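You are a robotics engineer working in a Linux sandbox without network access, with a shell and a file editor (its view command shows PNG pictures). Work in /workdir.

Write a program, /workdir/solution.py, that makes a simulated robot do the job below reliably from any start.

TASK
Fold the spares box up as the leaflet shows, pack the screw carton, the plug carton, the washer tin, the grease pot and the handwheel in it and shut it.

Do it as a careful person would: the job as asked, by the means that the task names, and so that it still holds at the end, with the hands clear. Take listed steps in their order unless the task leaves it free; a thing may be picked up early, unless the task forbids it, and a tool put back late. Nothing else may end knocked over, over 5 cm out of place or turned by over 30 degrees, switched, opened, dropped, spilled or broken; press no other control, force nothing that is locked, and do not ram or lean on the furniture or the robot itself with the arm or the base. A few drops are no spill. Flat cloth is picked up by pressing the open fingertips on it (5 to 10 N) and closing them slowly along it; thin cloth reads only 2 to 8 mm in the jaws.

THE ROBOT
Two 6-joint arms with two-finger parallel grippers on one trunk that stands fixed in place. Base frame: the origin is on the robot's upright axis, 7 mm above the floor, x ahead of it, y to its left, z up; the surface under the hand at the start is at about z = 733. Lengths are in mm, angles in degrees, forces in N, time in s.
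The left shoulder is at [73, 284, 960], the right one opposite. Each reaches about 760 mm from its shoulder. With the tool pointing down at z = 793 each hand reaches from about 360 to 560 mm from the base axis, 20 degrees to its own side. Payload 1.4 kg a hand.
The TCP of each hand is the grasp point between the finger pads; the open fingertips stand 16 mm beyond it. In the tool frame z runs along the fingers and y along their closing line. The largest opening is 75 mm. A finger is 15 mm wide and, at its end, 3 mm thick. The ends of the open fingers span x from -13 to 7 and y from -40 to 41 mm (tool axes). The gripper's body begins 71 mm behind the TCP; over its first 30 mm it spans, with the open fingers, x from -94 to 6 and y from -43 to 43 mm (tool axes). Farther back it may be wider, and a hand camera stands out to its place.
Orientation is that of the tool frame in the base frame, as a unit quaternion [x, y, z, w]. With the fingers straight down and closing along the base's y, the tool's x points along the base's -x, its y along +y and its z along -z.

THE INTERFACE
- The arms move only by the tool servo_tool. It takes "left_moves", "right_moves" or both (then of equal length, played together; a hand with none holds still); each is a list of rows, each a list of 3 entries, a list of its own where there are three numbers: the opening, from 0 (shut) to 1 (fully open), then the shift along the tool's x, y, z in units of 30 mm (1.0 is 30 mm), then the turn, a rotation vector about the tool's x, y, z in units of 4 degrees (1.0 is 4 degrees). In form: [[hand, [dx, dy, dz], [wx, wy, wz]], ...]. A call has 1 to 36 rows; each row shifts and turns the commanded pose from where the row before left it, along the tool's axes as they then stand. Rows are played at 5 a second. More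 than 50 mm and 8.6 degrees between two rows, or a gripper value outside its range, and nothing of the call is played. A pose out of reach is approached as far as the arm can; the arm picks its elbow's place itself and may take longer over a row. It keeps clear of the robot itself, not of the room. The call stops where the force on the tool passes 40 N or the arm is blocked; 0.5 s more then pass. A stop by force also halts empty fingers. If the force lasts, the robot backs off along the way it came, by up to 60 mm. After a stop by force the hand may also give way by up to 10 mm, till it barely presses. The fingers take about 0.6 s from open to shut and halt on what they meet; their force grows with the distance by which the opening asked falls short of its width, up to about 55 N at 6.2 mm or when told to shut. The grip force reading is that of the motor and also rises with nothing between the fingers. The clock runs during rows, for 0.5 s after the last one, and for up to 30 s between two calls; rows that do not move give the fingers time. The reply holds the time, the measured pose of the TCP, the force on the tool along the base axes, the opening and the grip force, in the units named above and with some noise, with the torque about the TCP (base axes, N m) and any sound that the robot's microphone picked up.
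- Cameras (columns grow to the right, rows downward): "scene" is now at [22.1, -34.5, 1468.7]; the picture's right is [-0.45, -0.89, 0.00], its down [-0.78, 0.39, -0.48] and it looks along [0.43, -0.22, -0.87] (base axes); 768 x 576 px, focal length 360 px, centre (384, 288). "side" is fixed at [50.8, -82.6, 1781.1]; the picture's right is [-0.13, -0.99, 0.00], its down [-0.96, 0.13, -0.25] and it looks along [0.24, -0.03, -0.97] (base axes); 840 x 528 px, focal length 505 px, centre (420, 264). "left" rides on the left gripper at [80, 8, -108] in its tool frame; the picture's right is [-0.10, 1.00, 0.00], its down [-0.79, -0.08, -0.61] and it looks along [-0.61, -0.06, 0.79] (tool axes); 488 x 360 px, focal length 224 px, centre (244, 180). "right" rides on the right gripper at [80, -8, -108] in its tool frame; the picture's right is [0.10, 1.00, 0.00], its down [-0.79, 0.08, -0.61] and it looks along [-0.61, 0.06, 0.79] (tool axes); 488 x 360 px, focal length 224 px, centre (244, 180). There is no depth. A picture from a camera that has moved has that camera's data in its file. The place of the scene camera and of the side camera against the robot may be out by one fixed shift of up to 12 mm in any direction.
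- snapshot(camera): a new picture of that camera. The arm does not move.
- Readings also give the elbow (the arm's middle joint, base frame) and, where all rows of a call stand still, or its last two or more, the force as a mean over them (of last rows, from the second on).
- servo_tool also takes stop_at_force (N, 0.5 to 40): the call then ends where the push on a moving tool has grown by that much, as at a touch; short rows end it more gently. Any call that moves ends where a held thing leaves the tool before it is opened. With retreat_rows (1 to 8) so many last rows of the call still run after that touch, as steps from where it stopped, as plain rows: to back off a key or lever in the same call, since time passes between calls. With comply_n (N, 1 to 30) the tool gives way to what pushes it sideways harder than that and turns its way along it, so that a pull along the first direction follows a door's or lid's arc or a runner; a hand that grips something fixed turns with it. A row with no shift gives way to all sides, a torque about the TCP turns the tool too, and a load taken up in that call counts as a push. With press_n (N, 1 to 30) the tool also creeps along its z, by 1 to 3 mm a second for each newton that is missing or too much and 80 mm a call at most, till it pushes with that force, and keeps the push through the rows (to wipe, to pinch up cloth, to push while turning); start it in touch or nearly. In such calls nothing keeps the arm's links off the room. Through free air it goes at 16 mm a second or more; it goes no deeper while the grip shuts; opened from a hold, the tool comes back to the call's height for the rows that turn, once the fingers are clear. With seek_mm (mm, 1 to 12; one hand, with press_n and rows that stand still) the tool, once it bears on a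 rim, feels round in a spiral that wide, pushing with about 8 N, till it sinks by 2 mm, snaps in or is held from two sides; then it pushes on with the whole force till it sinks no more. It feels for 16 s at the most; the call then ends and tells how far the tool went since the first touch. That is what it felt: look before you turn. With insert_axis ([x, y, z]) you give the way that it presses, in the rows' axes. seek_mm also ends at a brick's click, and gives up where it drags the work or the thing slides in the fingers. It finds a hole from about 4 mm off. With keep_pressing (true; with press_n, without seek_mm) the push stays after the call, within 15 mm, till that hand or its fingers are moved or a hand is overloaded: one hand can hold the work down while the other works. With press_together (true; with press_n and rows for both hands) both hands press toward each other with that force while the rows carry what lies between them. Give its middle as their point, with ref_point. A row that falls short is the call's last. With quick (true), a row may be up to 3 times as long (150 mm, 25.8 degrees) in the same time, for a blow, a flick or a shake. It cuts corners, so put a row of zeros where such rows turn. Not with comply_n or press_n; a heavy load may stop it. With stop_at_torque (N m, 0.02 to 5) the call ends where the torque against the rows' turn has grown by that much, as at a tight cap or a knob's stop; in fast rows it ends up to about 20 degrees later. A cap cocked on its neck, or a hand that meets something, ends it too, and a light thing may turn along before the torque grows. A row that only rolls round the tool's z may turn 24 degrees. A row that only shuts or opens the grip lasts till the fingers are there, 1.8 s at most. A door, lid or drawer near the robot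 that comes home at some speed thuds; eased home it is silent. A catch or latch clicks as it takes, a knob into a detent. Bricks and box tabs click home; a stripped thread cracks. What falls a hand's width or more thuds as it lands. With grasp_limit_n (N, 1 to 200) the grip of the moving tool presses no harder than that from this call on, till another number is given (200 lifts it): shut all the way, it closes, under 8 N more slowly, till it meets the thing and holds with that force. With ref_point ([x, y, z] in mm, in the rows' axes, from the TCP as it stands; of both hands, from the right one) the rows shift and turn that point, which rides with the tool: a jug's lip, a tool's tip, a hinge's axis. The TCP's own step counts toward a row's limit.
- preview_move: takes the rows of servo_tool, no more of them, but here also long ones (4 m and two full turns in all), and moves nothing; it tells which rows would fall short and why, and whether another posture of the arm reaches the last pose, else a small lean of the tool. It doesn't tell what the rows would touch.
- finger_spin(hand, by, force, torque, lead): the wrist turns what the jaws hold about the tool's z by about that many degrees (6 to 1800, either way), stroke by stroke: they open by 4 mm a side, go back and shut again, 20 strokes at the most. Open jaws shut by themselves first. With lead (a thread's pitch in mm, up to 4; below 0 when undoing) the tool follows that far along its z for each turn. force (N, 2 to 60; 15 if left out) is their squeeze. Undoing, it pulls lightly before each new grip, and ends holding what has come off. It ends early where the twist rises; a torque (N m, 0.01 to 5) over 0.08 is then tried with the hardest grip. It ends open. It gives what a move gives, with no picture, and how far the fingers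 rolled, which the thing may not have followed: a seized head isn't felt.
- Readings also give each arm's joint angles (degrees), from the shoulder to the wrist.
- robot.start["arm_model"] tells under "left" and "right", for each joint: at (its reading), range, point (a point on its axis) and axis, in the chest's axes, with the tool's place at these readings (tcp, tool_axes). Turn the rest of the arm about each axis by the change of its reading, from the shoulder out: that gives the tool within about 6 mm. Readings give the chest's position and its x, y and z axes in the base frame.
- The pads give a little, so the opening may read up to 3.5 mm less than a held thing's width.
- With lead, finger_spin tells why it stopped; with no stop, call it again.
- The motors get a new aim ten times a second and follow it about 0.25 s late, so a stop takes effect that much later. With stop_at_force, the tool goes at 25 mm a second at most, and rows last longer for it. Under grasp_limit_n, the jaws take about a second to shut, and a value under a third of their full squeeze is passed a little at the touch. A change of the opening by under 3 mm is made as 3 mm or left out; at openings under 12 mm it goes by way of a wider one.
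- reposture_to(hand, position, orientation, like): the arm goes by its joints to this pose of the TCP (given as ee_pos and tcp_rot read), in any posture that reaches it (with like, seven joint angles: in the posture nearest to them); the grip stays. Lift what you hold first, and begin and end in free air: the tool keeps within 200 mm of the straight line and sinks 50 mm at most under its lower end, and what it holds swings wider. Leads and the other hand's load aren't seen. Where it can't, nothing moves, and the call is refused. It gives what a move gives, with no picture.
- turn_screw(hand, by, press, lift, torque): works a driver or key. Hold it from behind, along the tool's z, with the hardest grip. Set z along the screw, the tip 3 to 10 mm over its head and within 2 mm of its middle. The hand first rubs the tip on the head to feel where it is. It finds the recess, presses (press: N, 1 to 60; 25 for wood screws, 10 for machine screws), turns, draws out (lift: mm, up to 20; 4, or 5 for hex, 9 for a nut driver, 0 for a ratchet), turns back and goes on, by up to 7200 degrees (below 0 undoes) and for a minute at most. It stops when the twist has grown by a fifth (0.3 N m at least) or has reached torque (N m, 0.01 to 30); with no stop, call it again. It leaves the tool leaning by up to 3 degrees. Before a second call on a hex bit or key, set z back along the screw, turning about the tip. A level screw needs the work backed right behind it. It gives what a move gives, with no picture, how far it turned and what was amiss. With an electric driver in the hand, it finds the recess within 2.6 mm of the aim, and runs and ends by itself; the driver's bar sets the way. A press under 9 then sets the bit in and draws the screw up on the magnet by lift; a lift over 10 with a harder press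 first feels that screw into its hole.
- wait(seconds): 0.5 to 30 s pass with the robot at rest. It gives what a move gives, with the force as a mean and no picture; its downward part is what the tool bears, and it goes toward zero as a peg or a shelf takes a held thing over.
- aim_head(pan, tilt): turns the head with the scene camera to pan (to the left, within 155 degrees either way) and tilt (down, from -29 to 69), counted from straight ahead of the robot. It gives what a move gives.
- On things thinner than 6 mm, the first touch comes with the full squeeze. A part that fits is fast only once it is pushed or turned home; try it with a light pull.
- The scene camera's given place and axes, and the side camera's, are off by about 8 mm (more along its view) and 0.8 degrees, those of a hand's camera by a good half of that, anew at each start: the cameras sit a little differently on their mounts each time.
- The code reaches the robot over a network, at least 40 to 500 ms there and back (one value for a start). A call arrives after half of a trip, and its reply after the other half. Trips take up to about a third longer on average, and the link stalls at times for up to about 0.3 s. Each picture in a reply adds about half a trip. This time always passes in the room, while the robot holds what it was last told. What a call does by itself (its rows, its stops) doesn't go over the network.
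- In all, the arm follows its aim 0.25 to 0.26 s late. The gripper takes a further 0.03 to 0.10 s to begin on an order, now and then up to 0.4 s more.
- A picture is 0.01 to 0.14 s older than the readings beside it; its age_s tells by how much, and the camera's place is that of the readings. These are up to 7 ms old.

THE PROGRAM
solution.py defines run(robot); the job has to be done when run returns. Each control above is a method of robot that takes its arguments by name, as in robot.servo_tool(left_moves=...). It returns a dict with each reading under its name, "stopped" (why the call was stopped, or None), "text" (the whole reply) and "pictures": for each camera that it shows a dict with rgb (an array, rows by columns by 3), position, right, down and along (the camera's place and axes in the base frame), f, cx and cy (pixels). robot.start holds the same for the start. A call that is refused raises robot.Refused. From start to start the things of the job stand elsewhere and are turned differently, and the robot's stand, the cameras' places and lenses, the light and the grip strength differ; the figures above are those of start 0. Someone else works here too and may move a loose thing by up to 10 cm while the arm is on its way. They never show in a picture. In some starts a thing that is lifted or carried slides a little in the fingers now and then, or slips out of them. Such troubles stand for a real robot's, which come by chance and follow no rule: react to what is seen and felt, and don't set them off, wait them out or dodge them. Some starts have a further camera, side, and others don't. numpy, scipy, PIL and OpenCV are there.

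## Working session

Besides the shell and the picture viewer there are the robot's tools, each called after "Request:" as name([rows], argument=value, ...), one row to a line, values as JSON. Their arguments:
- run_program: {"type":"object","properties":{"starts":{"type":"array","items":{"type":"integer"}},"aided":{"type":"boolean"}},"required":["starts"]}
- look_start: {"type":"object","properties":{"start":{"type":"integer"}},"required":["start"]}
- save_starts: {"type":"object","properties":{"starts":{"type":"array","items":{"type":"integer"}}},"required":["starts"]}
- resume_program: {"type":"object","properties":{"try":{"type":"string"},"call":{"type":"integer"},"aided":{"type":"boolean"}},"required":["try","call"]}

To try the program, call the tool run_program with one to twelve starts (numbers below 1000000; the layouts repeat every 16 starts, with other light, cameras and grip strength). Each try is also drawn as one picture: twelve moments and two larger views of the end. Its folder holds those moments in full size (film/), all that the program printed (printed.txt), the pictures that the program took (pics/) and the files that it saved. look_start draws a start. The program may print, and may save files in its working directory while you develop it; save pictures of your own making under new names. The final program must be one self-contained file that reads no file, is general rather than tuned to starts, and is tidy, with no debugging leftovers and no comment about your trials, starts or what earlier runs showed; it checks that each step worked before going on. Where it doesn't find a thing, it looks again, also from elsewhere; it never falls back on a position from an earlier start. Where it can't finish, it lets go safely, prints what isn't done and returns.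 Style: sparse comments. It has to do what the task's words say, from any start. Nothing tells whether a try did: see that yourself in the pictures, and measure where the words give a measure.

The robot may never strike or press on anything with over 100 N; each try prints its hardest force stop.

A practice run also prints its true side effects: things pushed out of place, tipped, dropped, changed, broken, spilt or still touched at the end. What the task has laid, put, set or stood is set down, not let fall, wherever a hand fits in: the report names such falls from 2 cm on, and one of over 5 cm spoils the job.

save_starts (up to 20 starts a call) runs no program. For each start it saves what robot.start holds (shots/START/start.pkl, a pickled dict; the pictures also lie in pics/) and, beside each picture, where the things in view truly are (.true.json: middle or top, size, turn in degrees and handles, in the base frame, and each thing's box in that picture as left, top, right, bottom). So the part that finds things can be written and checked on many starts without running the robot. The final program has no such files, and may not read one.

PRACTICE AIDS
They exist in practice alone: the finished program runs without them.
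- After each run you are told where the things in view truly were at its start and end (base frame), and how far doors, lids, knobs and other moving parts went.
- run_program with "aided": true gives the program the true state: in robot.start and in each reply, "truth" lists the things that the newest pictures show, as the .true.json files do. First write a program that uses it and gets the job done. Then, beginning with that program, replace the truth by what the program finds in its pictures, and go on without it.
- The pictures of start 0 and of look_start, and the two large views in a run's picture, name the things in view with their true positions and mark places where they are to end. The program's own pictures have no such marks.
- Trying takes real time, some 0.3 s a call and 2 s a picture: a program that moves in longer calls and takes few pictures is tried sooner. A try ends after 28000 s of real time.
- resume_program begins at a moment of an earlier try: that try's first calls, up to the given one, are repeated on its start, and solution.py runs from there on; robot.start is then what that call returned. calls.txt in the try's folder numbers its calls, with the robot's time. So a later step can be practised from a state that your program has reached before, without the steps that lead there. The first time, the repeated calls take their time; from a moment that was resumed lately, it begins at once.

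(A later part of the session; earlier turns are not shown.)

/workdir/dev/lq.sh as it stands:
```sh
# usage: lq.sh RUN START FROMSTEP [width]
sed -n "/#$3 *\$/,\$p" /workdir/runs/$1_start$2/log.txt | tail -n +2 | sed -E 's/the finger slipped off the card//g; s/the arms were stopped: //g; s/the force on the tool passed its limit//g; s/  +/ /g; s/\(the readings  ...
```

```bash
cd /workdir/src; cat c_rig.py f_fold.py x_practice.py
```

```text
# ---------------------------------------------------------------- moving the arms

LAG = np.array([0.28, 0.68, 0.5, 0.45, 0.45, 0.43])
BACKLASH = np.array([0.15, 0.03, 0.02, 0.02, 0.06, 0.05])
STIFFNESS = np.array([80, 80, 80, 10, 10, 10]) * 1e3
FLEX = np.array([0.4, 0.45, 0.05])
HOME = np.array([0.0, -8.0, 118.0, 70.0, 90.0, 0.0])
PARKS = np.array([(pan, *bent, 90.0, 0.0) for bent in (HOME[1:4], (-30, 115, 80)) for pan in (-45, -25, -65, -85, -5)])
# The robot keeps the other arm farther from an elbow than its true shape calls for.
RADII = arm_balls("left", HOME[None], 0)[1] + np.r_[np.zeros(44), 14, 14, 42, np.zeros(4)]
BULK = [22, 24, 28, 30, 31, 32, 35, 36, 37, 38]


class Step:
    """A waypoint: the tool's point `at` comes to p, turned as R, and pushes there with the force `push`."""

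    def __init__(self, p, R, width, at=TIP, push=0 * Z, speed=60.0, hold=0):
        self.p, self.R, self.width, self.at, self.push, self.speed, self.hold = p, R, width, at, push, speed, hold

    def but(self, **changes):
        return Step(**{**vars(self), **changes})

    def shifted(self, shift, **changes):
        return self.but(p=self.p + shift, **changes)


class Option:
    """One way for a hand to do something, given by its key steps.

    It makes the first `alone` of them before the other hand comes, and presses no nearer than `inland` to the bench's edge."""

    def __init__(self, hand, steps, cost=0.0, way=None, alone=0, inland=15):
        self.hand, self.steps, self.cost, self.way, self.alone, self.inland = hand, steps, cost, way, alone, inland
        self.columns = [np.array([getattr(step, key) for step in steps]) for key in ("p", "R", "width", "at", "push")]
        self.merit, self.balls = -np.inf, None


class Build:
    """How an arm differs from its drawing: in its joints' zeros and play, at its shoulder and at its tool."""

    def __init__(self, hand, errors):
        zeros, play, shift, tilt, self.tool = np.split(errors, (6, 12, 15, 17))
        shoulder = np.array([60.0, 300.0 * SIDE[hand], 960.0])
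        self.hand, self.offsets, self.tilt = hand, zeros + play, turned([*tilt, 0])
        self.shift = shift + shoulder - self.tilt @ shoulder

    def angles(self, q):
        return q + self.offsets + sag(self.hand, q + self.offsets)

    def pose(self, q):
        p, R = frames(self.hand, self.angles(q))[2:]
        return (p + R @ self.tool) @ self.tilt.T + self.shift, self.tilt @ R

    def joints(self, p, R):
        R = self.tilt.T @ R
        q = ik(self.hand, (p - self.shift) @ self.tilt - R @ self.tool, R)
        return q - self.offsets - sag(self.hand, q)

    def balls(self, q, width):
        centres, radii = arm_balls(self.hand, self.angles(q), width, self.tool)
        return centres @ self.tilt.T + self.shift, radii


class Arm:
    """One arm: its readings and what it has been told."""

    def __init__(self, name, reply):
        self.name = name
        self.build, self.doubt = Build(name, np.zeros(20)), 30.0
        self.read(reply)
        self.width, self.astray = self.opening, False
        self.rebase(self.q)

    def read(self, reply):
        self.q = ik(self.name, np.array(reply[self.name + "_ee_pos"]), Rot.from_quat(reply[self.name + "_tcp_rot"]).as_matrix())
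        self.opening = reply[self.name + "_opening"]
        self.force = np.array(reply.get(self.name + "_mean force", reply[self.name + "_ft_force"]))

    def rebase(self, told):
        self.aim, self.told = self.q, told
        self.push, self.lead = np.zeros(3), np.zeros(6)

    def posture(self):
        return self.q - BACKLASH * self.lead / LAG

    def pose(self, q=None, at=0 * Z):
        p, R = self.build.pose(self.posture() if q is None else q)
        return p + R @ at, R

    def reached(self, step):
        """Where a step's point truly is: under a push the hand also bends in a way that isn't read."""
        p, R = self.pose(at=step.at)
        return p - R @ (FLEX * (step.push @ R))

    def joints(self, p, R):
        return self.build.joints(p, R)

    def postures(self, steps):
        return np.reshape([self.joints(step.p - step.R @ step.at, step.R) for step in steps], (-1, 6))

    def strain(self, q, at, push):
        """How far the soft joints must be told beyond q to push with this force."""
        points, axes, p, R = frames(self.name, q + self.build.offsets)
        levers = np.cross(axes, (p + np.einsum("...ij,...j", R, at))[..., None, :] - points)
        return np.degrees(np.einsum("...ij,...j", levers, push) / STIFFNESS)

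    def rows(self, steps):
        """The joint angles to be told, the opening and the push, for each fifth of a second."""
        rows = []
        for step in steps:
            p0, R0 = self.pose(self.aim, step.at)
            turn = Rot.from_matrix(R0.T @ step.R).as_rotvec(degrees=True)
            n = 1 + int(max(np.linalg.norm(step.p - p0) * 5 / step.speed, np.linalg.norm(turn) / 5,
                            np.abs(self.postures([step]) - self.aim).max() / 5, np.linalg.norm(step.push - self.push) / 4))
            t = np.arange(1, n + 1) / n
            R = R0 @ turned(np.outer(t, turn))
            aims = self.joints(p0 + np.outer(t, step.p - p0) - R @ step.at, R)
            rows += self.follow(aims, step.width, step.at, self.push + np.outer(t, step.push - self.push))
            rows += rows[-1:] * step.hold
        return rows

    def follow(self, aims, width, at=TIP, pushes=0 * Z):
        rows, pushes = [], np.broadcast_to(pushes, (len(aims), 3))
        for aim, push, strain in zip(aims, pushes, self.strain(aims, at, pushes)):
            self.lead = np.clip(self.lead + 2.0 * (aim - self.aim), -LAG, LAG)
            self.aim, self.push, self.width = aim, push, width
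            rows.append((np.clip(aim + self.lead + strain, Q_LOW, Q_HIGH), width, push))
        return rows


class Rig:
    """Both arms and what stands round them."""

    def __init__(self, robot):
        self.robot = robot
        self.arms = {hand: Arm(hand, robot.start) for hand in HANDS}
        self.box, self.bench, self.walls, self.spares, self.packed = None, [], [], {}, []
        self.hold, self.heard, self.mishaps, self.eyes = None, "", [], Eyes(self)

    def play(self, rows, **options):
        moves, tolds = {hand: [] for hand in rows}, []
        for k in range(max(map(len, rows.values()))):
            row = [own[min(k, len(own) - 1)] for own in rows.values()]
            for parts in range(1, 40):
                line = np.linspace([self.arms[hand].told for hand in rows], [told for told, _, _ in row], parts + 1)
                _, _, p, R = map(np.array, zip(*map(frames, rows, line.swapaxes(0, 1))))
                shifts = np.einsum("hnji,hnj->hni", R[:, :-1], np.diff(p, axis=1)) / 30
                turns = np.array([Rot.from_matrix(each[:-1].transpose(0, 2, 1) @ each[1:]).as_rotvec(degrees=True) for each in R]) / 4
                if np.linalg.norm(shifts, axis=2).max() < 1.5 and np.linalg.norm(turns, axis=2).max() < 2.1:
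                    break
            tolds += list(line[1:])
            for hand, (told, width, _), *own in zip(rows, row, shifts.tolist(), turns.tolist()):
                moves[hand] += [[float(np.clip(width / OPEN, 0, 1)), shift, turn] for shift, turn in zip(*own)]
                self.arms[hand].told = told
        for k in range(0, len(tolds), 36):
            reply = self.robot.servo_tool(**{hand + "_moves": own[k:k + 36] for hand, own in moves.items()}, **options)
            self.heard += reply["text"]
            for arm in self.arms.values():
                arm.read(reply)
            stopped, short = reply["stopped"], re.findall(r"out of reach.*?row (\d+)", reply["text"])
            if stopped or short:
                # The next rows count from where a stop has left the hand, or from the row that fell short.
                for arm, told in zip(map(self.arms.get, rows), tolds[k + min(map(int, short), default=0) - 1]):
                    arm.rebase(arm.q if stopped else told)
                    arm.astray = True
                if stopped and "left the tool" in stopped:
                    return self.play({hand: own[-1:] * 3 for hand, own in rows.items()}, **options)
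                log([reply[key] for key in reply if "out of reach" in key])
                raise Failed(f"the arms were stopped: {stopped or 'out of reach'}")

    def move(self, hand, steps, grip=None):
        """A hand that holds the box down meanwhile leans against this one's push."""
        rows = {hand: self.arms[hand].rows(steps)}
        if self.hold and steps:
            holder, step, pushes = self.arms[self.hold.hand], self.hold.steps[-1], np.array([push for _, _, push in rows[hand]])
            pushes = step.push - pushes * (1, 1, 0) * np.interp(pushes[:, 2:], (-14, -5), (0, 0.6))
            rows[holder.name] = holder.follow(np.tile(holder.aim, (len(pushes), 1)), step.width, step.at, pushes)
        self.play(rows, **({"grasp_limit_n": grip} if grip else {}))

    def guide(self, hand, steps, near, most, stuck=np.inf):
        """Makes the steps one by one, pushing harder while the hand lags, unless it is stuck so far above one."""
        more = np.zeros(3)
        for step in steps:
            for _ in range(4):
                told = step.but(push=step.push + more)
                self.move(hand, [told])
                off = step.p - self.arms[hand].reached(told)
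                more = np.clip(more + off * (0.1, 0.1, 0.35), np.negative(most), most)
                if np.linalg.norm(off * np.sign(most)) < near:
                    break
            log_step(self, hand, told, off)
            if -off[2] > stuck:
                raise Failed("something is in the fingers' way")

    def things(self, box, without=()):
        """The bench and what is on it, as blocks."""
        return (self.bench * ("bench" not in without) + (box.blocks(without) if box else [])
                + [(box.at(*middle), box.axes @ axes, half) for middle, axes, half in self.packed]
                + [spare.block() for name, spare in self.spares.items() if name not in without])

    def berth(self, balls):
        return block_gaps(balls[:, 1], RADII, self.things(self.box) + self.walls[2:]).min(1)

    def room(self, hand, aims, told, widths, touching=(), box=None):
        """The room that is left in each posture beyond what is needed, and its balls, as told and as they truly lie.

        The fingers' ends may touch the things that are named."""
        arm, box = self.arms[hand], box or self.box
        true, radii = arm.build.balls(aims, widths)
        balls = arm_balls(hand, told, np.max(widths))[0]
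        room = 4 * (np.minimum(np.minimum(aims, told) - Q_LOW, Q_HIGH - np.maximum(aims, told)).min(1) - 2)
        every, others = self.things(box), self.walls + self.things(box, touching)
        for centres, part, blocks, needed, weight in (
                (balls, slice(-11), TRUNK, 6, 1), (true, slice(PADS * ("walls" in touching), None), self.walls, 12 + arm.doubt, 1),
                (true, slice(PADS, -4), every, 5 + arm.doubt, 1.5), (true, slice(PADS), others, 1 + arm.doubt, 3)):
            live = room > -25
            gaps = block_gaps(centres[live, part], radii[part], blocks)
            room[live] = np.minimum(room[live], weight * (gaps.min(1) - needed))
        return room, np.stack([balls, true], 1)

    def inland(self, points):
        """How far points lie from the bench's near edge."""
        middle, axes, half = self.bench[0]
        return (points - middle) @ axes[:, 0] + half[0]

    def apart(self, hand, balls):
        """The room to spare between postures of one arm and the other arm as it stands."""
        other = self.arms[OTHER[hand]]
        told, true = arm_balls(other.name, other.told[None], other.width)[0], other.build.balls(other.q[None], other.width)[0]
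        return arm_gaps(balls, np.stack([told, true], 1)[None])[:, 0]

    def rate(self, options, touching=(), box=None):
        """Those of the options, each of as many steps, that can be carried out: the best first.

        If the box that is given lies elsewhere than the true one, they are moved along with it."""
        rated, box = [], box or self.box
        turn = box.axes @ self.box.axes.T
        for hand, arm in self.arms.items():
            own = [option for option in options if option.hand == hand]
            if not own:
                continue
            p, R, width, at, push = map(np.array, zip(*(option.columns for option in own)))
            p, R, push = (p - self.box.centre) @ turn.T + box.centre, turn @ R, push @ turn.T
            aims = arm.joints(p - np.einsum("...ij,...j", R, at), R)
            reached = ((aims > Q_LOW) & (aims < Q_HIGH)).all((1, 2)) & (np.ptp(aims, axis=1).max(1) < 130)
            kept = np.flatnonzero(reached & ((self.inland(p) > own[0].inland) | (push[..., 2] > -4)).all(1))
            if not len(kept):
                continue
            aims, width, at, push = aims[kept], width[kept], at[kept], push[kept]
            told = aims + arm.strain(aims, at, push)
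            room, balls = self.room(hand, aims.reshape(-1, 6), told.reshape(-1, 6), width.ravel(), touching, box)
            merits = merit(room.reshape(width.shape).min(1))
            for mishap in self.mishaps:
                merits -= 8 * np.exp(-np.linalg.norm(aims - mishap[hand], axis=2).min(1) / 20)
            for k, value, own_balls in zip(kept, merits, balls.reshape(width.shape + balls.shape[1:])):
                if value > -np.inf:
                    own[k].merit, own[k].balls = value - own[k].cost, own_balls[own[k].alone:]
                    rated.append(own[k])
        return sorted(rated, key=lambda option: -option.merit)

    def pair(self, works, holds):
        """The best of the rated options for a hand that works and one that holds against it, and their merit."""
        best, top = (None, None), -np.inf
        for hand in HANDS:
            own = [option for option in holds if option.hand != hand][:600]
            if not own:
                continue
            merits, spots, balls = map(np.array, zip(*((hold.merit, hold.steps[1].p, hold.balls[1:3]) for hold in own)))
            for work in [option for option in works if option.hand == hand][:30]:
                hardest = max(work.steps, key=lambda step: np.hypot(*step.push[:2]))
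                totals = work.merit + merits - (np.cross(spots - hardest.p, hardest.push)[:, 2] / 150) ** 2
                left = np.flatnonzero(totals > top)
                bounds = totals[left] + merit(arm_gaps(work.balls, balls[left], BULK).min(0))
                for bound, k in sorted(zip(bounds, left), reverse=True):
                    if bound <= top:
                        break
                    total = totals[k] + merit(arm_gaps(work.balls, balls[k:k + 1]).min())
                    if total > top:
                        best, top = (work, own[k]), total
        return *best, top

    def route(self, hand, goal, width, berth):
< truncated lines 284-526 >
...+ 0.8 * max(87 - box.angles[side], 0)))
    upright = wall.step(hinge.origin - 20 * hinge.out(0) + 5 * Z, 0, 72, push=3 * inward, speed=30, hold=2)
    clear = upright.shifted(-8 * inward, push=0 * Z, hold=0)
    return [beside.shifted(55 * Z), beside, *steps, upright, clear, clear.shifted(45 * Z)]


def turn_in(rig, name):
    def ways(box):
        options = each_way(lambda way: ear_steps(box, name, way, 4), (-15, -5))
        for option in options:
            overhang = (FINGER_TAPER @ option.steps[2].R.T @ Hinge(box, name).out(180)).max()
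            option.cost += 5 + option.way[0] / 3 + 20 * max(overhang, 0)
        return (options, (name, PANELS[name][0])), presses(box, list(product((-55, 55), (-165, -55, 55, 116))), 16)

    with working(rig, ways) as (hand, way):
        steps = ear_steps(rig.box, name, way)
        rig.move(hand, steps[:3], 20)
        peak = bend(rig, hand, Hinge(rig.box.folded({PANELS[name][0]: 88}), name), steps[3:-3], 4, 0.7)
        rig.move(hand, steps[-3:])
        rig.box = rig.box.folded({name: sprung(peak), PANELS[name][0]: 90})


def set_upright(rig, name, angle=90):
    """Friction in a well bent crease keeps a panel at the angle to which the fingers turn it."""
    def steps(way):
        a, b = pinch(rig.box, name, way), pinch(rig.box, name, way, angle)
        return [a.shifted(60 * Z, width=32), a.but(width=32), a.but(hold=5), b.but(push=-2 * Z, hold=2), b.but(width=32, hold=3),
                b.shifted(-60 * b.R[:, 2], width=32)]

    work, _ = arrange(rig, lambda box: [(each_way(steps, (-50, 0, 50)), [name])])
    approach(rig, work.hand, work.steps)
    rig.move(work.hand, steps(work.way), 15)
    rig.box = rig.box.folded({name: 90})


def raise_front(rig, name):
    """Lifts the front wall by its far edge, takes its upper half between the fingers and bends it over against the lower one."""
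    def held(way, wall, top, force=0.0):
        push = force * Hinge(rig.box, "front wall").out(wall + 90)
        return pinch(rig.box.folded({"front wall": wall, name: top}), name, way, radius=-1).but(push=push)

    def strokes(way):
        hinge, wall, top = Hinge(rig.box, "front wall", way), rig.box.angles["front wall"], curl(rig.box)
        start, span, wall = wall + top / 2, 100.5 * np.cos(np.radians(top / 2)), max(wall, 78 - top)
        first, lift = lift_steps(hinge, span, 2.6, 60) if start < 7 else sweep_steps(hinge, span, 2.8, start, max(start, 60 - top / 2))
        upper, shut = Hinge(rig.box.folded({"front wall": wall}), name, way), held(way, wall, top, 2.5)
        down = [upper.step(upper.point(top, radius), top - 90, width, push=shut.push - upper.out(top), speed=35)
                for radius, width in ((40, 55), (20, 40), (0, 22))]
        over = [held(way, *row) for row in np.linspace((wall, top, -5), (3, 107, -6), 6)[1:]]
        free = held(way, 30, 57).but(width=36, hold=3)
        back = [held(way, 0, 110, -10).but(hold=2), held(way, 30, 70, 2), held(way, 55, 55, 3), held(way, 30, 57), free]
        return first, lift + down[:2], [down[2], shut.but(hold=5), *over, *back, free.shifted(75 * Z, hold=0, speed=60)]

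    def key_steps(way):
        first, lift, rest = strokes(way)
        return first + lift[-2:] + rest[1::3] + rest[-4::3]

    with working(rig, lambda box: ([each_way(key_steps, (-20, 0, 20), ON_CORNER)], presses(box, FRONT_SPOTS, 19))) as (hand, way):
        first, lift, rest = strokes(way)
        rig.move(hand, first)
        bend(rig, hand, Hinge(rig.box, "front wall"), lift, 4)
        rig.move(hand, rest, 15)
        rig.box = rig.box.folded({"front wall": 20, name: 54, "inner wall": 2})


def roll_step(box, way, wall, top):
    """The inner finger on the inner wall; once the front wall is upright, the outer one backs it."""
    first, roll = min(top * 0.9, 96), max(np.interp(top, (80, 120, 160), (-22, -8, 14)), -wall / 4)
    hinge, inner = Hinge(box, "front wall", way), Hinge(box.folded({"front wall": wall, "wall top": first}), "inner wall", way)
    p = inner.point(top - first, np.interp(top, (90, 120, 160), (27, 31, 37))) + np.interp(wall + top, (170, 190), (2.7, 0)) * hinge.out(0)
    gap = (hinge.origin - p) @ hinge.out(0) + np.interp(top, (120, 160), (1.5, 8))
    push = np.interp(wall + top, (120, 180, 230, 250), (0, 5, 5, 3)) * -Z - np.interp(wall, (60, 90), (2, 4)) * hinge.out(0)
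    return hinge.step(p, roll, gap / np.cos(np.radians(roll)) if wall == 90 else 55, -1, push=push, speed=35)


def lock_front(rig, name):
    """Rolls the inner wall down over the ears, easing off once so that they spring back, and pinches it till its tabs click home."""
    def steps(way):
        wall, top = rig.box.angles["front wall"], curl(rig.box)
        tops = np.maximum((80, 97, 78, 97, 110, 123, 136, 148, 160), top)
        path = [*np.linspace((wall, top), (93, top + 6), 5), *((90, angle) for angle in tops)]
        rolling = [roll_step(rig.box, way, *angles) for angles in path]
        beside = rolling[0].shifted(-12 * rig.box.axes[:, 1], push=0 * Z)
        return [beside.shifted(40 * Z), beside, *rolling]

    def ways(box):
        options = each_way(lambda way: steps(way)[:2] + [roll_step(box, way, 90, top) for top in (90, 160)], (-20, 0, 20), range(-20, 21, 10))
        return (options, ALL_CARD, LOCKED), presses(box, FRONT_SPOTS, 19, -5 * box.axes[:, 1])

    if curl(rig.box) < 38:
        return raise_front(rig, name)
    arrange(rig, ways)
    for side in SIDES:
        set_upright(rig, side)
    with working(rig, ways) as (hand, way):
        hinge, rolling, rig.heard = Hinge(rig.box, "front wall", way), steps(way), ""
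        rig.move(hand, rolling[:2], 15)
        rig.guide(hand, rolling[2:], 6, (4, 4, 8), 11)
        for roll, height in ((18, 12), (24, 9), (14, 9), (20, 14)):
            shut = hinge.step(hinge.point(90, height) - 7 * hinge.out(0), roll, 0, push=-5 * Z, hold=6)
            free = shut.shifted(10 * Z, width=40, push=0 * Z, hold=4)
            for grip in (55, 25, 10, 4):
                rig.move(hand, [shut], grip)
                log(rig.arms[hand].opening)
            rig.move(hand, [free])
            if "click" in rig.heard:
                break
        rig.move(hand, [free.shifted(70 * Z, width=50, hold=0)])
        rig.box = rig.box.folded({**LOCKED, **dict.fromkeys(EARS[:2], 90)})


def shapes(name):
    """The sets of angles that a panel, and those that fold with it, may have."""
    if name in LOCKED:
        return [LOCKED] + [dict(zip(LOCKED, (wall, 0.9 * top, 0.1 * top))) for wall, top in product(range(0, 71, 5), range(0, 130, 9))]
    if name in SIDES:
        ears = borne_by([name]) - {name}
        return [{**dict.fromkeys(ears, ear), name: angle} for angle in range(0, 104, 3) for ear in range(0, -50 if angle > 78 else -1, -8)]
    if name == "back wall":
        pairs = sorted(product(range(88, 0, -5), range(94, -2, -5)), key=sum, reverse=True)
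        return [{"back wall": wall, "lid": lid, "lid flap": flap} for wall, lid in pairs if abs(lid - wall) < 35
                for flap in ((85,) if wall + lid > 165 else (70, 58, 45, 30))]
    if name in EARS:
        return [{PANELS[name][0]: side, name: angle} for angle, side in product(range(-56, 112, 3), range(76, 95, 3))]
    return [{name: angle} for angle in range(0, 112, 2)]


def fold(rig, action, least, *names):
    """Works on creases until they are seen to rest at this angle or more, taken together."""
    def angle():
        return sum(map(rig.box.angles.get, names))

    trouble = "it springs back"
    for _ in range(7):
        before = angle()
        log_start(rig, names[0])
        try:
            action(rig, names[0])
        except Failed as failure:
            log('FAILED', failure)
            trouble = failure
            rig.mishaps.append({hand: arm.aim for hand, arm in rig.arms.items()})
            rig.let_go()
        rig.eyes.inspect(shapes(names[0]))
        log_end(rig, *names)
        if angle() >= min(least, before + 10):
            rig.mishaps.clear()
        if angle() >= least:
            return
    raise Failed(f"the {names[-1]} could not be folded: {trouble}")


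def fold_sides(rig):
    for name in sorted(SIDES, key=lambda name: -best_ways(rig, rig.box, *upturn_ways(name, rig.box))[2]):
        fold(rig, turn_up, 84, name)

np.set_printoptions(precision=1, suppress=True, linewidth=200)
import pickle, os, time, traceback
WATCH, DATA, T0 = (), [], time.time()


class Spy:
    """Passes calls on, keeps the truth and the numbers of the calls."""
    def __init__(s, robot): s.robot, s.start, s.Refused, s.n, s.T, s.fresh, s.last = robot, robot.start, robot.Refused, 0, {}, {}, None
    def __getattr__(s, name):
        def call(**k):
            s.n += 1; s.last = r = getattr(s.robot, name)(**k)
            if name == 'snapshot':
                for t in r.get('truth', []): k = t['name'].replace('spares box ', ''); s.T[k] = t; s.fresh[k] = s.n
                if 'leaflet' in s.T:
                    c = np.array(s.T['leaflet']['centre']); d = np.linalg.norm(c - s.__dict__.setdefault('leaf', c))
                    if d > 2: log(f'[{s.n} LEAFLET {d:.0f}]'); s.leaf = c
            if r.get('stopped'): log(f'[{s.n} STOP {r["stopped"][:70]}]')
            for line in r['text'].split('\n'):
                if 'heard' in line.lower(): log(f'[{s.n}{line[6:60]}]')
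            return r
        return call


LOG = open('log.txt', 'w') if os.path.basename(os.getcwd()) not in ('src', 'dev') else open('/tmp/log.txt', 'w')
LOUD = False


def log(*a):
    print(*a, end=' ', file=LOG, flush=True)
    if LOUD: print(*a, end=' ')


def short(k): return ''.join(w[0] for w in k.split())


def save(rig, tag):
    eyes = rig.eyes
    S = dict(arms=rig.arms, box=rig.box, bench=rig.bench, walls=rig.walls, packed=rig.packed), {k: (s.foot, s.yaw) for k, s in rig.spares.items()}, dict(tracker=eyes.tracker, casts=eyes.casts, mounts=eyes.mounts)
    def flat(o):
        if isinstance(o, dict): return {k: flat(v) for k, v in o.items()}
        if isinstance(o, (Arm, Box, Tracker, Build)): return {'__c': type(o).__name__, **flat(vars(o))}
        return o
    pickle.dump([flat(x) for x in S], open(f'{rig.robot.n}.pkl', 'wb')); log(f'<{tag}@{rig.robot.n}>')


def log_start(rig, name): log(f'\n{time.time() - T0:.0f}s'); save(rig, short(name))


def log_end(rig, *names):
    T, b = rig.robot.T, rig.box; t = T.get('spares box')
    if t: log('=>', (b.centre - t['centre'])[:2].round(), round(b.yaw - t['yaw']), ' '.join(f"{short(k)}{T[k]['now']:.0f}/{a:.0f}" for k, a in b.angles.items() if k in T and (k in names or abs(T[k]['now'] - a) > 3.5 and rig.robot.fresh[k] > rig.robot.n - 12)))


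def log_gauge(eyes, names, views, scanned):
    rig = eyes.rig; T = rig.robot.T
    log('g', ','.join(f"{T[k]['now'] if k in T else np.nan:.0f}/{scanned.angles[k]:.0f}/{rig.box.angles[k]:.0f}" for k in names))
    pickle.dump((names, {k: t['now'] for k, t in T.items() if 'now' in t}, (rig.box.centre, rig.box.yaw, rig.box.angles), [(v.camera, v.picture, v.cast, vars(eyes.tracker.lens(v)), v.arms) for v in views]), open(f'g{rig.robot.n}.pkl', 'wb'))


def log_spot(eyes, name, view):
    rig = eyes.rig; T = rig.robot.T
    if name in T and 'spares box' in T and rig.robot.fresh[name] > rig.robot.n - 2:
        d = rig.spares[name].foot - eyes.tracker.lens(view).place; e = rig.spares[name].foot - T[name]['centre'] - (rig.box.centre - T['spares box']['centre'])
        with open('spots.txt', 'a') as f: print(rig.robot.n, short(name), view.camera, *(e @ rot(Z, bearing(d)))[:2].round(), round(np.linalg.norm(d)), round(np.degrees(np.arcsin(-unit(d)[2]))), *T[name]['centre'][:2], file=f)


def log_grasp(rig, arm, down):
    if WATCH: log('grasp', round(np.degrees(np.arccos(-down.R[2, 2]))), down.p, ((arm.reached(down) - down.p) @ rot(Z, bearing(down.R[:, 2]))).round(), arm.opening); rig.robot.snapshot(camera=arm.name)


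def log_place(value, goal, promise): log(f'place {value:.0f}->{promise:.0f}', goal and f'{goal.centre[0]:.0f},{goal.centre[1]:.0f},{goal.yaw:.0f}')


def log_plan(rig, work, hold, value):
    log(f'plan{value:.0f}', work.hand[0], work.way if isinstance(work.way, tuple) and len(work.way) == 3 else '', '%.0f,%.0f' % tuple(((hold.steps[1].p - rig.box.centre) @ rig.box.axes)[:2]) if hold else '')


def peek(rig, *names, cams=('left', 'right', 'scene')):
    n = rig.robot.n
    for c in cams:
        rig.robot.snapshot(camera=c)
        if names and all(rig.robot.fresh.get(k, 0) > n for k in names): break
    return [rig.robot.T[k]['now'] if rig.robot.fresh.get(k, 0) > n else None for k in names]


def log_step(rig, hand, step, off):
    if WATCH: log('\n', peek(rig, *WATCH, cams=(hand, 'scene', OTHER[hand])), 'off', (off @ rig.box.axes).round(), 'P', (step.push @ rig.box.axes).round(), rig.robot.T['spares box']['centre'][:2])


def begin(robot, state=None):
    if 't' not in robot.start: robot.start = robot.wait(seconds=0.5)
    rig = Rig(Spy(robot)); eyes = rig.eyes
    if state:
        def un(o):
            if not isinstance(o, dict): return o
            d = {k: un(v) for k, v in o.items()}
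            if '__c' not in d: return d
            c = globals()[d.pop('__c')]
            if c is Box: return Box(d['centre'], d['yaw'], d['angles'])
            x = c.__new__(c); vars(x).update(d); return x
        import base64, zlib
        a, s, e = map(un, pickle.loads(zlib.decompress(base64.b85decode(state)))); vars(rig).update(a); vars(eyes).update(e)
        rig.robot.n = FIRST_CALL
        for k, sp in spares().items():
            if k in s: sp.foot, sp.yaw = s[k]; rig.spares[k] = sp
        if not s and not rig.packed:
            for (k, sp), sl in zip(spares().items(), CARTON_SLOTS + ROUND_SLOTS): sp.foot, sp.yaw = rig.box.at(*sl, CARD), rig.box.yaw; rig.spares[k] = sp
            stow(rig)
        if robot.start['t'] > 1:
            for h, a in rig.arms.items():
                q = a.q; a.read(robot.start)
                if np.abs(a.q - q).max() > 1:
                    print('RESYNC', h, a.q - q); a.rebase(a.q); p, R = frames(h, a.q)[2:]
                    a.read(rig.robot.reposture_to(hand=h, position=list(p), orientation=list(Rot.from_matrix(R).as_quat())))
    return rig


def job(rig, a=0, b=None):
    # 0 sides, 1-4 ears, 5 raise, 6 lock, 7 pack, 8 flap, 9-10 wings, 11 hoist, 12 crease, 13 shut
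    for k, (_, f, *args) in list(enumerate(JOB[1:]))[a:b]:
        log(f'#{k}'); f(rig, *args)
    log('\nEND'); save(rig, 'end')


def run(robot):
    global FIRST_CALL, WHICH
    if 't' not in robot.start: robot.start = robot.wait(seconds=0.5)
    _, FIRST_CALL, WHICH, STATE = min(STATES, key=lambda s: abs(s[0] + 1 - robot.start['t']), default=(0, 0, '', None))
    rig = begin(robot, STATE)
    try:
        if not STATE: rig.eyes.survey()
        main(rig)
    except Exception as e:
        save(rig, 'err'); text = 'ERR', repr(e), [f'{f.name}:{f.lineno}' for f in traceback.extract_tb(e.__traceback__)][2:]
        log(*text); print(*text)
```

```bash
cd /workdir; for s in 5 7 10 11; do echo "== $s"; sh dev/lq.sh 133 $s 11 300; done
```

```text
== 5
<l@1097> plan-8 l (0, -1, 0) -0,118 g 13/12/12 => [-5 6] 1 l13/12 rbe81/77 #12 
<bw@1123> place -109->-27 540,-20,80 slid r 7 7 plan-29 l (-40, -1, 30) -0,10 g 14/15/15,14/11/11,64/64/64 g 14/11/11,14/17/17,64/58/58 => [-5 5] 1 bw14/11 l14/17 lf64/58 rbe81/77 #13 
<bw@1159> place -150->-18 560,-20,38 slid r 3 3 plan-15 r (30, -1, -30) 0,139 lag [-3 8 9] lag [-2 7 8] lag [-5 14 16] FAILED the lid does not come down GLOST [0, 0, 0, 0, 0, 0, 0, 0] [37, 35, 51, 24, 14, 16, 16] g 23/76/76,28/91/91,64/26/26 GLOST [30, 30, 33, 46, 45, 53, 0, 0] g 23/69/69,28/98/98,6

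== 7
<l@979> plan-7 l (-40, -1, 0) -0,118 g 9/8/8 => [ 8 -0] 0 l9/8 lbe81/77 #12 
<bw@1005> place -55->-24 520,0,31 slid r 11 11 plan-23 l (0, -1, -20) -0,10 g 12/10/10,13/15/14,64/72/72 g 12/13/13,13/12/12,64/68/68 => [ 6 -1] 0 bw12/13 l13/12 lf64/68 lfe90/86 lbe81/77 #13 
<bw@1041> place -150->-17 500,-100,52 slid r 3 3 plan-17 r (0, -1, -20) -0,139 lag [-9 1 13] lag [1 0 5] lag [ 1 -1 1] lag [0 1 3] g 16/59/59,40/83/83,64/29/29 UNSURE 48 [8.7] g 16/30/28,40/57/51,64/68/68 UNSURE 97 [8.7 2 2.3] g 16/16/16,40/41/41,64/67/67 g 16/13/14,40/43/43,64/66/66 => [8 0] 0 wt79
<bw@1119> place -150->-12 480,-80,53 slid r 7 7 plan-10 r (0, -1, -20) 0,139 lag [-4 4 7] lag [-3 7 7] lag [-8 10 10] lag [-20 22 19] FAILED the lid does not come down GLOST [14, 14, 64, 16, 55, 20, 20, 25] g 12/85/85,39/56/56,62/26/26 UNSURE 41 [8.3] g 12/25/25,39/62/59,62/71/71 UNSURE 64 [9.7 2.2 
<bw@1165> place -inf->-20 500,-60,41 slid r 8 8 plan-15 r (0, -1, -30) -0,139 lag [-5 7 4] lag [-2 9 8] lag [-1 13 13] lag [-4 21 20] FAILED the lid does not come down GLOST [36, 36, 20, 17, 37, 0, 0, 0] [75, 74, 47, 75, 66, 0, 68] g 12/51/54,40/10/12,60/26/26 g 12/53/53,40/15/14,60/26/26 g 12/52/53

== 10
<l@1014> plan-18 l (-40, 1, 30) 25,118 g 14/15/15 => [-6 4] 0 l14/15 lf70/65 #12 
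<bw@1040> place -120->-37 440,0,33 slid l 6 6 plan-33 l (-40, -1, -30) -0,10 g 4/-1/-3,16/26/24,68/73/72 g 4/7/7,16/13/13,68/71/71 => [-6 2] 0 bw4/7 l16/13 lf68/71 rbe78/73 
<bw@1076> plan-21 l (-40, -1, -30) 0,10 g 6/10/9,17/12/12,66/73/73 g 6/10/9,17/12/13,66/68/69 => [-6 1] 0 bw6/9 l17/13 rbe78/74 
<bw@1102> plan-20 l (-40, -1, -30) 0,10 g 8/7/7,18/20/19,66/69/69 g 8/11/10,18/16/16,66/68/68 => [-6 2] 0 bw8/10 l18/16 lfe90/86 rbe78/74 #13 
<bw@1128> place -150->-12 440,-100,34 slid r 6 6 plan-10 r (0, -1, -10) -0,139 lag [-7 8 -1] lag [-11 19 10] lag [-5 14 9] lag [-6 16 13] GLOST [15, 15, 15, 15, 10, 14, 17, 14] [18, 18, 12, 18, 16, 16, 14] g 8/68/69,61/44/45,66/74/74 UNSURE 11 [46.6] GLOST [33, 33, 38, 14, 13, 16, 31, 21] [25, 19, 2
<bw@1208> place -inf->-12 460,-120,63 slid r 6 6 plan-8 r (0, -1, -10) 0,139 lag [-6 5 -3] lag [-9 8 5] lag [-16 11 11] lag [-22 14 7] GLOST [0, 0, 0, 17, 11, 49, 39, 10] g 8/79/79,67/41/41,68/49/49 UNSURE 52 [8.5] g 8/60/60,67/31/30,68/74/74 UNSURE 127 [7.5 0 2.7] g 8/13/12,67/63/63,68/76/76 g 8/10
<bw@1287> place -inf->-12 460,-100,58 place -inf->-12 460,-100,58 place -inf->-12 460,-100,58 place -inf->-12 460,-100,58 FAILED the hands cannot get at the box g 8/11/11,67/64/64,68/69/69 g 8/8/8,67/67/67,68/65/65 => [-6 3] 0 bw8/8 l67/67 lfe90/85 rbe82/74 
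<bw@1297> place -inf->-13 460,-100,58 place -inf->-13 460,-100,58 place -inf->-13 460,-100,58 place -inf->-13 460,-100,58 FAILED the hands cannot get at the box g 8/9/9,67/66/66,68/66/66 g 8/9/10,67/66/66,68/65/65 => [-6 3] 0 bw8/10 l67/66 lfe90/85 rbe82/75 
<bw@1307> place -inf->-13 460,-100,58 place -inf->-13 460,-100,58 place -inf->-13 460,-100,58 place -inf->-13 460,-100,58 FAILED the hands cannot get at the box g 8/10/11,67/65/65,68/69/69 g 8/8/8,67/68/68,68/66/65 => [-6 3] 0 bw8/8 l67/68 lfe90/84 rbe82/75 
<bw@1317> place -inf->-13 460,-100,58 place -inf->-13 460,-100,58 place -inf->-13 460,-100,58 place -inf->-13 460,-100,58 FAILED the hands cannot get at the box g 8/10/10,67/65/65,68/67/67 g 8/9/9,67/66/66,68/68/70 => [-6 3] 0 bw8/9 l67/66 lfe90/84 rbe82/74 
<bw@1327> place -inf->-13 460,-100,58 place -inf->-13 460,-100,58 place -inf->-13 460,-100,58 place -inf->-13 460,-100,58 FAILED the hands cannot get at the box g 8/10/10,67/65/65,68/70/70 g 8/9/9,67/66/67,68/70/71 => [-6 3] 0 bw8/9 l67/67 lfe90/84 rbe82/75 <err@1337> ERR Failed('the lid could not b

== 11
<l@1107> plan-7 l (0, -1, 0) -0,118 g 13/13/13 => [-6 -1] 0 l13/13 #12 
<bw@1133> place -104->-22 400,-140,4 slid r 6 6 plan-14 l (0, -1, -30) -0,-10 g -0/16/16,13/8/9,66/67/67 g 13/14/13,14/13/13,66/64/65 => [-6 -1] 0 bw13/13 l14/13 rfe90/86 #13 
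<bw@1170> place -150->-11 480,-120,33 slid r 5 5 plan-7 r (30, -1, -10) 0,139 lag [-4 8 8] lag [-12 21 26] FAILED the lid does not come down GLOST [33, 33, 32, 38, 36, 22, 57, 28] g 16/56/54,48/15/12,66/48/48 UNSURE 82 [3] g 16/14/13,48/49/49,66/65/65 => [-6 -1] 0 bw16/13 l48/49 
<bw@1208> plan-10 r (30, -1, -20) 0,139 lag [-10 10 -0] lag [-7 11 5] lag [-6 13 7] lag [-8 20 19] FAILED the lid does not come down GLOST [12, 12, 16, 0, 11, 13, 11, 14] [22, 13, 26, 22, 12, 17, 13] g 17/58/59,49/69/69,66/29/29 UNSURE 20 [0] GLOST [25, 25, 0, 26, 28, 24, 0, 0] [37, 17, 28, 25, 26, 
```

```bash
cd /workdir; for d in runs/1[0-3][0-9]_start*; do if grep -q '#12' $d/log.txt 2>/dev/null; then echo -n "$(basename $d): "; sed -n '/#12 *$/,/#13/p' $d/log.txt | tail -n +2 | grep -oE '=>.*' | grep -oE '\b(bw|l)-?[0-9]+/' | tr '\n' ' '; echo -n " || "; sed -n '/#13 *$/,$p' $d/log.txt | tail -n +2 | grep -oE '=>.*' | grep -oE '\b(bw|l)-?[0-9]+/' | tr '\n' ' '; echo; fi; done; diff src/old/r128/h_lid.py src/h_lid.py
```

```text
101_start12: l6/  || bw44/ l46/ bw31/ l33/ 
105_start1: bw5/ l36/  || bw3/ l28/ bw2/ l11/ bw1/ l6/ bw1/ l5/ bw1/ l4/ bw1/ l4/ 
105_start10: bw33/ l9/ bw37/ l10/ l10/  || l95/ 
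105_start11: l17/  || l94/ 
105_start2: bw34/ l8/ l9/  || l93/ 
105_start6: bw33/ l7/ l8/  || l82/ bw86/ l83/ 
105_start7: bw8/ l16/  || bw9/ l67/ bw9/ l67/ bw9/ l67/ bw8/ l53/ 
109_start1: bw21/ l21/  || bw88/ l95/ 
112_start9: bw19/ l20/  || bw19/ l20/ bw37/ l49/ bw53/ l57/ bw-0/ l73/ bw14/ l48/ bw14/ l48/ bw14/ l48/ 
115_start9: bw25/ l20/  || bw88/ l95/ 
117_start9: bw6/ l13/ bw6/ l12/ bw6/ l12/ bw6/ l12/ bw6/ l12/ bw5/ l12/ bw5/ l12/  || 
118_start9: bw17/ l19/  || 
120_start9: bw17/ l15/  || 
121_start12: bw17/ l15/  || bw90/ l92/ 
121_start13: bw17/ l16/  || bw88/ l95/ 
121_start5: bw15/ l15/  || bw47/ l49/ bw48/ l49/ 
133_start0: bw14/ l14/  || bw88/ l95/ 
133_start10: bw4/ l16/ bw6/ l17/ bw8/ l18/  || bw8/ l61/ bw8/ l67/ bw8/ l67/ bw8/ l67/ bw8/ l67/ bw8/ l67/ bw8/ l67/ 
133_start11: bw13/ l14/  || bw16/ l48/ 
133_start15: bw10/ l14/ bw12/ l14/  || bw88/ l95/ 
133_start4: bw4/ l15/ bw12/ l17/  || bw19/ l79/ bw11/ l76/ bw62/ l45/ bw87/ l86/ bw88/ l87/ bw87/ l88/ 
133_start5: bw14/ l14/  || 
133_start7: bw12/ l13/  || bw16/ l40/ bw12/ l39/ 
43,45c43
<         for step in steps(way):
<             rig.move(hand, [step], 25)
<             log_step(rig, hand, step, step.p - rig.arms[hand].reached(step))
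---
>         rig.move(hand, steps(way), 25)
100,102c98
<     for step in raising_steps(rig.box, work.way, 7):
<         rig.move(hand, [step])
<         log_step(rig, hand, step, step.p - arm.reached(step))
---
>     rig.move(hand, raising_steps(rig.box, work.way, 7))
```

```bash
cd /workdir/src; sed -n 282,386p c_rig.py; sed -n 1,140p f_fold.py
```

```text
    def route(self, hand, goal, width, berth):
        """Joint angles along a free way to the goal that gives the things such a berth, or None."""
        arm = self.arms[hand]

        def room(aims):
            left, balls = self.room(hand, aims, aims, max(width, arm.opening))
            return np.c_[np.minimum(left - 8, self.apart(hand, balls)), (self.berth(balls) - berth) / 3]

        def line(a, b):
            far = np.linalg.norm(arm.pose(a)[0] - arm.pose(b)[0])
            return np.linspace(a, b, 2 + int(max(np.abs(b - a).max() / 3.5, far / 14)))[1:]

        ends = np.array([arm.aim, goal])
        p, R = arm.pose(ends)
        rng = np.random.default_rng(0)
        nodes = [ends, HOME[None]] + [arm.joints(p + Z * up, R) for up in (30, 70, 130)]
        nodes += [arm.joints(p + rng.normal((0, 0, 60), 50), R) for _ in range(15)]
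        nodes += [rng.dirichlet((1, 1, 0.5), 60) @ np.vstack([ends, HOME]) + rng.normal(0, 14, (60, 6))]
        nodes = np.vstack(nodes)
        free = room(nodes)
        keep = np.r_[True, True, free[2:].min(1) > 0]
        nodes, slack = nodes[keep], np.minimum(free[keep] - 2, 0)
        cost = np.linalg.norm((nodes[:, None] - nodes) * (1, 1, 1, 0.6, 0.6, 0.3), axis=2) + 8
        checked = set()
        for _ in range(250):
            before = dijkstra(cost, indices=1, return_predecessors=True)[1]
            if before[0] < 0:
                break
            way = [0]
            while way[-1] != 1:
                way.append(before[way[-1]])
            for a, b in zip(way, way[1:]):
                aims = line(nodes[a], nodes[b])
                k = np.arange(1, len(aims) + 1)[:, None]
                if (a, b) not in checked and (room(aims) < np.minimum(np.minimum(slack[a] + k, slack[b] + len(k) - k), 0)).any():
                    cost[a, b] = cost[b, a] = 0
                    break
                checked.add((a, b))
            else:
                return np.vstack([line(nodes[a], nodes[b])[::-2][::-1] for a, b in zip(way, way[1:])])
        return None

    def go(self, hand, goal, width):
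        for berth in (35, 18, -50):
            aims = self.route(hand, goal, width, berth)
            if aims is not None:
                break
            log('berth', berth)
        else:
            raise Failed(f"there is no free way for the {hand} arm")
        arm = self.arms[hand]
        self.play({hand: arm.follow(aims, width)})
        if arm.astray or (np.abs(arm.q - arm.told) > 3).any():
            log('DRIFT', hand, (arm.q - arm.told).round(1))
            p, R = frames(hand, arm.told)[2:]
            with suppress(self.robot.Refused):
                arm.read(self.robot.reposture_to(hand=hand, position=list(p), orientation=list(Rot.from_matrix(R).as_quat())))
                arm.astray = False

    def travel(self, hand, step):
        self.go(hand, self.arms[hand].postures([step])[0], step.width)

    def park(self, *hands, clear_of=None):
        for hand in hands:
            room, balls = self.room(hand, PARKS, PARKS, OPEN)
            if clear_of is not None:
                room = np.minimum(room, arm_gaps(balls, clear_of[None])[:, 0] / 3)
            for aim in PARKS[np.argsort(-np.minimum(room, 20), kind="stable")[:3]]:
                with suppress(Failed):
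                    if np.abs(self.arms[hand].aim - aim).max() > 2:
                        self.go(hand, aim, self.arms[hand].width)
                    break

    def make_way(self, hand, steps):
        """Parks the other arm clear of these steps."""
        aims = self.arms[hand].postures(steps)
        self.park(OTHER[hand], clear_of=self.room(hand, aims, aims, OPEN)[1])

    def let_go(self):
        """Eases the hands off whatever they touch, the one that holds last, and takes them away."""
        hands = sorted(HANDS, key=lambda hand: bool(self.hold) and hand == self.hold.hand)
        self.hold = None
        for arm in map(self.arms.get, hands):
            with suppress(Failed):
                if self.room(arm.name, arm.q[None], arm.q[None], arm.opening)[0][0] < 10:
                    here = Step(*arm.pose(at=TIP), min(arm.opening + 20 * (arm.opening > arm.width + 0.5), OPEN), speed=40)
                    self.move(arm.name, [here.but(width=arm.width), here.but(hold=4)])
                    ways = [here.shifted(50 * unit(Z * up - here.R[:, 2])) for up in (0, 1, 4)]
                    aims = arm.postures(ways)
                    self.move(arm.name, [ways[self.room(arm.name, aims, aims, here.width)[0].argmax()]])
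                self.park(arm.name)


def arm_gaps(a, b, part=slice(None)):
    """The room between each posture a of one arm and each series of postures b of the other.

    It is the least of that as they are told, as they lie, and if the first slips to where it is told."""
    flat = b.reshape(-1, *b.shape[2:])
    gaps = [ball_gaps(a[:, i, part], flat[:, k, part], RADII[part]) - needed for i, k, needed in ((0, 0, 14), (1, 1, 12), (0, 1, 8))]
    return np.reshape(gaps, (3, len(a), *b.shape[:2])).min((0, 3))


def merit(room):
    return np.where(room > -2, -25 * np.exp(-room / 14), -np.inf)


# ---------------------------------------------------------------- folding

FINGER_END = np.array([(x, y, 0) for x in (6, -7) for y in (2.7, 0)])
FINGER_TAPER = np.array([(x, y, -1) for x in (0.01, -0.66) for y in (0.19, 0)])
FRONT_SPOTS = list(product((-55, -25, 0, 25, 55), (0, 50)))
ON_CORNER = (-30, -20, -9, 9, 20, 30)
LOCKED = {"front wall": 90, "wall top": 80, "inner wall": 100}

# The panels that are turned up from the bench: their span, the force that this takes, the angle to rest at,
# and where to work on them and to hold the card down.
UPTURNS = {
    "right side": (49, 6.5, 90, (-50, 0, 50), list(product((-60, 0), (-50, 0, 50)))),
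    "left side": (49, 6.5, 90, (-50, 0, 50), list(product((60, 0), (-50, 0, 50)))),
    "right lid wing": (41.5, 7.1, 94, (47, 15, -20), list(product((-50, 0), (208, 243, 275)))),
    "left lid wing": (41.5, 7.1, 94, (-47, -15, 20), list(product((50, 0), (208, 243, 275)))),
    "lid flap": (42, 7.9, 68, (-55, -25, 0, 25, 55), list(product((-55, -25, 0, 25, 55), (245, 280)))),
}


def sprung(angle):
    """Where a crease comes to rest that has been bent this far."""
    return max(0.63 * (angle - 14), 0)


def curl(box):
    """How far the front wall's upper half is bent over."""
    return box.angles["wall top"] + box.angles["inner wall"]


def bend(rig, hand, hinge, steps, most, inward=0.0, back=False):
    """Takes a finger round a crease, pushing harder while it lags, and perhaps back. Returns how far the card was bent."""
    arm, more, peak, done = rig.arms[hand], np.zeros(3), 0.0, []
    for step in steps:
        axes = hinge.axes @ rot(Y, -hinge.polar(step.p)[0])
        for _ in range(5):
            done.append(step.but(push=step.push + axes @ (more - X * inward * max(more[2], 0))))
            rig.move(hand, done[-1:])
            off = (step.p - arm.reached(done[-1])) @ axes
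            if abs(off[0]) > 19 or off[2] < -20:
                log('slip', round(peak), off)
                raise Failed("the finger slipped off the card")
            peak = max(peak, hinge.polar(arm.reached(done[-1]))[0])
            log_step(rig, hand, done[-1], off @ rig.box.axes.T)
            off[0] -= np.clip(off[0], 0, 10 * inward)
            more = np.clip(more + (0.07, 0.1 * bool(inward), 0.25) * off, (-1.5, -3, -most), (2.5, 3, most))
            if off[2] < (2 if step is steps[-1] else 5):
                break
    log(f'peak{peak:.0f},{more[2]:.0f}N')
    steps = [step for step in done[::-1] if back and hinge.polar(step.p)[0] > sprung(peak)]
    rig.move(hand, [step.but(push=share * step.push, speed=60, hold=0) for step, share in zip(steps, np.linspace(0.6, 0, len(steps)))])
    return peak


def lift_steps(hinge, span, force, end):
    """The outer finger gets under a panel's edge and lifts it.

    Leaning on the edge with one corner, it rocks over onto the other, which takes the edge up by friction
    just far enough for that other corner to be turned in under it."""
    def edge(angle, lean=0.0, lift=0.0, pitch=14, yaw=9, speed=5 + span / 5, **more):
        rocked = copy(hinge)
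        rocked.pitch = sign * pitch
        step = rocked.step(hinge.point(angle, span), -8, 55, push=lift * Z - lean * hinge.out(0), speed=speed, **more)
        return step.but(R=rot(Z, -sign * yaw) @ step.R, at=step.at * (np.sign(pitch), 1, 1))

    sign, full = np.sign(hinge.pitch), force + 5.5
    beside = edge(0, 0, 0, -8, -9, 30).shifted(9 * hinge.out(0))
    first = [beside.shifted(60 * Z), beside, beside.but(push=-5 * Z, hold=1), edge(0, full, -3, -8, -9, 30, hold=2),
             edge(0, full, -1.5, yaw=-9, hold=1), edge(0, full, -1, hold=1)]
    return first, [edge(angle, full * np.interp(angle, (18, 36), (1, 0.45)), force * np.interp(angle, (0, 14, 24, 38), (0, 0.55, 0.35, 0.1)))
                   for angle in np.arange(6, end + 1, 6)]


def sweep_steps(hinge, span, force, start, end):
    """The outer finger comes down beside a raised panel and takes it on round its crease."""
    depth = min(span * np.sin(np.radians(start)), 15.0)
    edge = hinge.step(hinge.point(start, span), -8, 55, depth=depth, speed=30)
    beside = edge.shifted(9 * hinge.out(0))
    first, steps = [beside.shifted((depth + 25) * Z), beside, edge, edge.but(push=-force / 2 * np.cos(np.radians(start)) * hinge.out(0))], []
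    for angle in np.linspace(start, end, 2 + int((end - start) / 13))[1:]:
        roll, width = np.interp(angle, (start, start + 60), (-8, 4)), np.interp(angle, (40, 90), (55, 32))
        push = hinge.out(angle + 90) - max(np.cos(np.radians(angle)), 0.2) * hinge.out(angle)
        push *= force * (angle + 16 - max(start, sprung(angle))) / 95
        if angle < 90 + roll:
            steps.append(hinge.step(hinge.point(angle, span), roll, width, depth=depth, push=push, speed=35))
        else:
            steps.append(hinge.step(hinge.point(angle, span - depth), roll, width, push=push * span / (span - depth), speed=35))
    return first, steps


def upturn_ways(name, box):
    span, force, goal, alongs, spots = UPTURNS[name]

    def key_steps(way):
        hinge = Hinge(box, name, way)
        first, lift = lift_steps(hinge, span, force, 24)
        *sweep, last = sweep_steps(hinge, span, force, 25, 14 + goal / 0.63)[1][::-3][::-1]
        return [*first[:2], *first[3:], lift[-1], *sweep, last.but(push=2 * last.push)]

    return [each_way(key_steps, alongs, ON_CORNER)], presses(box, spots, 19, 1.2 * force * Hinge(box, name).out(0))


def turn_up(rig, name):
    """Lifts a panel off the bench, and bends it so far over that it springs back to its angle."""
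    span, force, goal = UPTURNS[name][:3]
    beyond = 14 + goal / 0.63
    with working(rig, partial(upturn_ways, name), [{name: 60}, {name: 90}]) as (hand, way):
        for _ in range(5):
            hinge, start = Hinge(rig.box, name, way), rig.box.angles[name]
            first, steps = sweep_steps(hinge, span, force, start, beyond) if start >= 12 else lift_steps(hinge, span, force, 48)
            rig.move(hand, first)
            rest = max(start, sprung(bend(rig, hand, hinge, steps, force * (2.2 if start >= 12 else 0.6), back=True)))
            beside = hinge.step(hinge.point(rest, span) + 12 * hinge.out(0), -8, 55)
            rig.move(hand, [beside, beside.shifted(40 * Z)])
            rig.box = rig.box.folded({name: rest})
            if start >= 12:
                rig.eyes.gauge(shapes(name))
            short = goal - rig.box.angles[name]
            if short < 2.5 or start >= 12 and beyond > 174:
                break
            beyond = min(beyond + short * (start >= 12), 176)


def ear_steps(box, name, way, count=15, end=160):
    """The inner finger takes an ear round while the outer one stays behind the side, which it sets upright in the end."""
    side, (roll, flip, pitch) = PANELS[name][0], way
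    hinge, wall, start = Hinge(box.folded({side: 88}), name), Hinge(box, side, (0, flip, pitch)), box.angles[name]
    inward, steps = -wall.out(0), []
    for angle in np.linspace(start, end, count):
        R, onward = wall.step(hinge.origin, np.interp(angle, (40, 120), (roll, 0)), 0).R, hinge.out(angle + 90)
        mirror, depth = np.array([1, np.sign(R[:, 1] @ inward), 1]), np.interp(angle, (-30, 0, 40, 110), (24, 36, 35, 20))
        corners = (FINGER_END + np.multiply.outer((0, depth / -R[2, 2]), FINGER_TAPER)).reshape(-1, 3) * mirror @ R.T * (1, 1, 0)
        ahead = corners @ onward
        jut = np.average(corners, 0, np.exp(ahead / 3))
        jut += onward * (ahead.max() - jut @ onward)
        p = hinge.point(angle, np.interp(angle, (20, 160), (49, 36))) + (22 - depth) * Z
        width = max((p - jut - hinge.origin) @ inward + np.interp(angle, (100, end), (12, 2)), 13)
        steps.append(Step(p, R, width, TIP + mirror * Y * width / 2 + jut @ R, onward * np.interp(angle, (start, 100, end), (0, 1, 0)), 40))
    beside = steps[0].shifted(-hinge.out(start + 90) * (10 + 0.8 * max(87 - box.angles[side], 0)))
```

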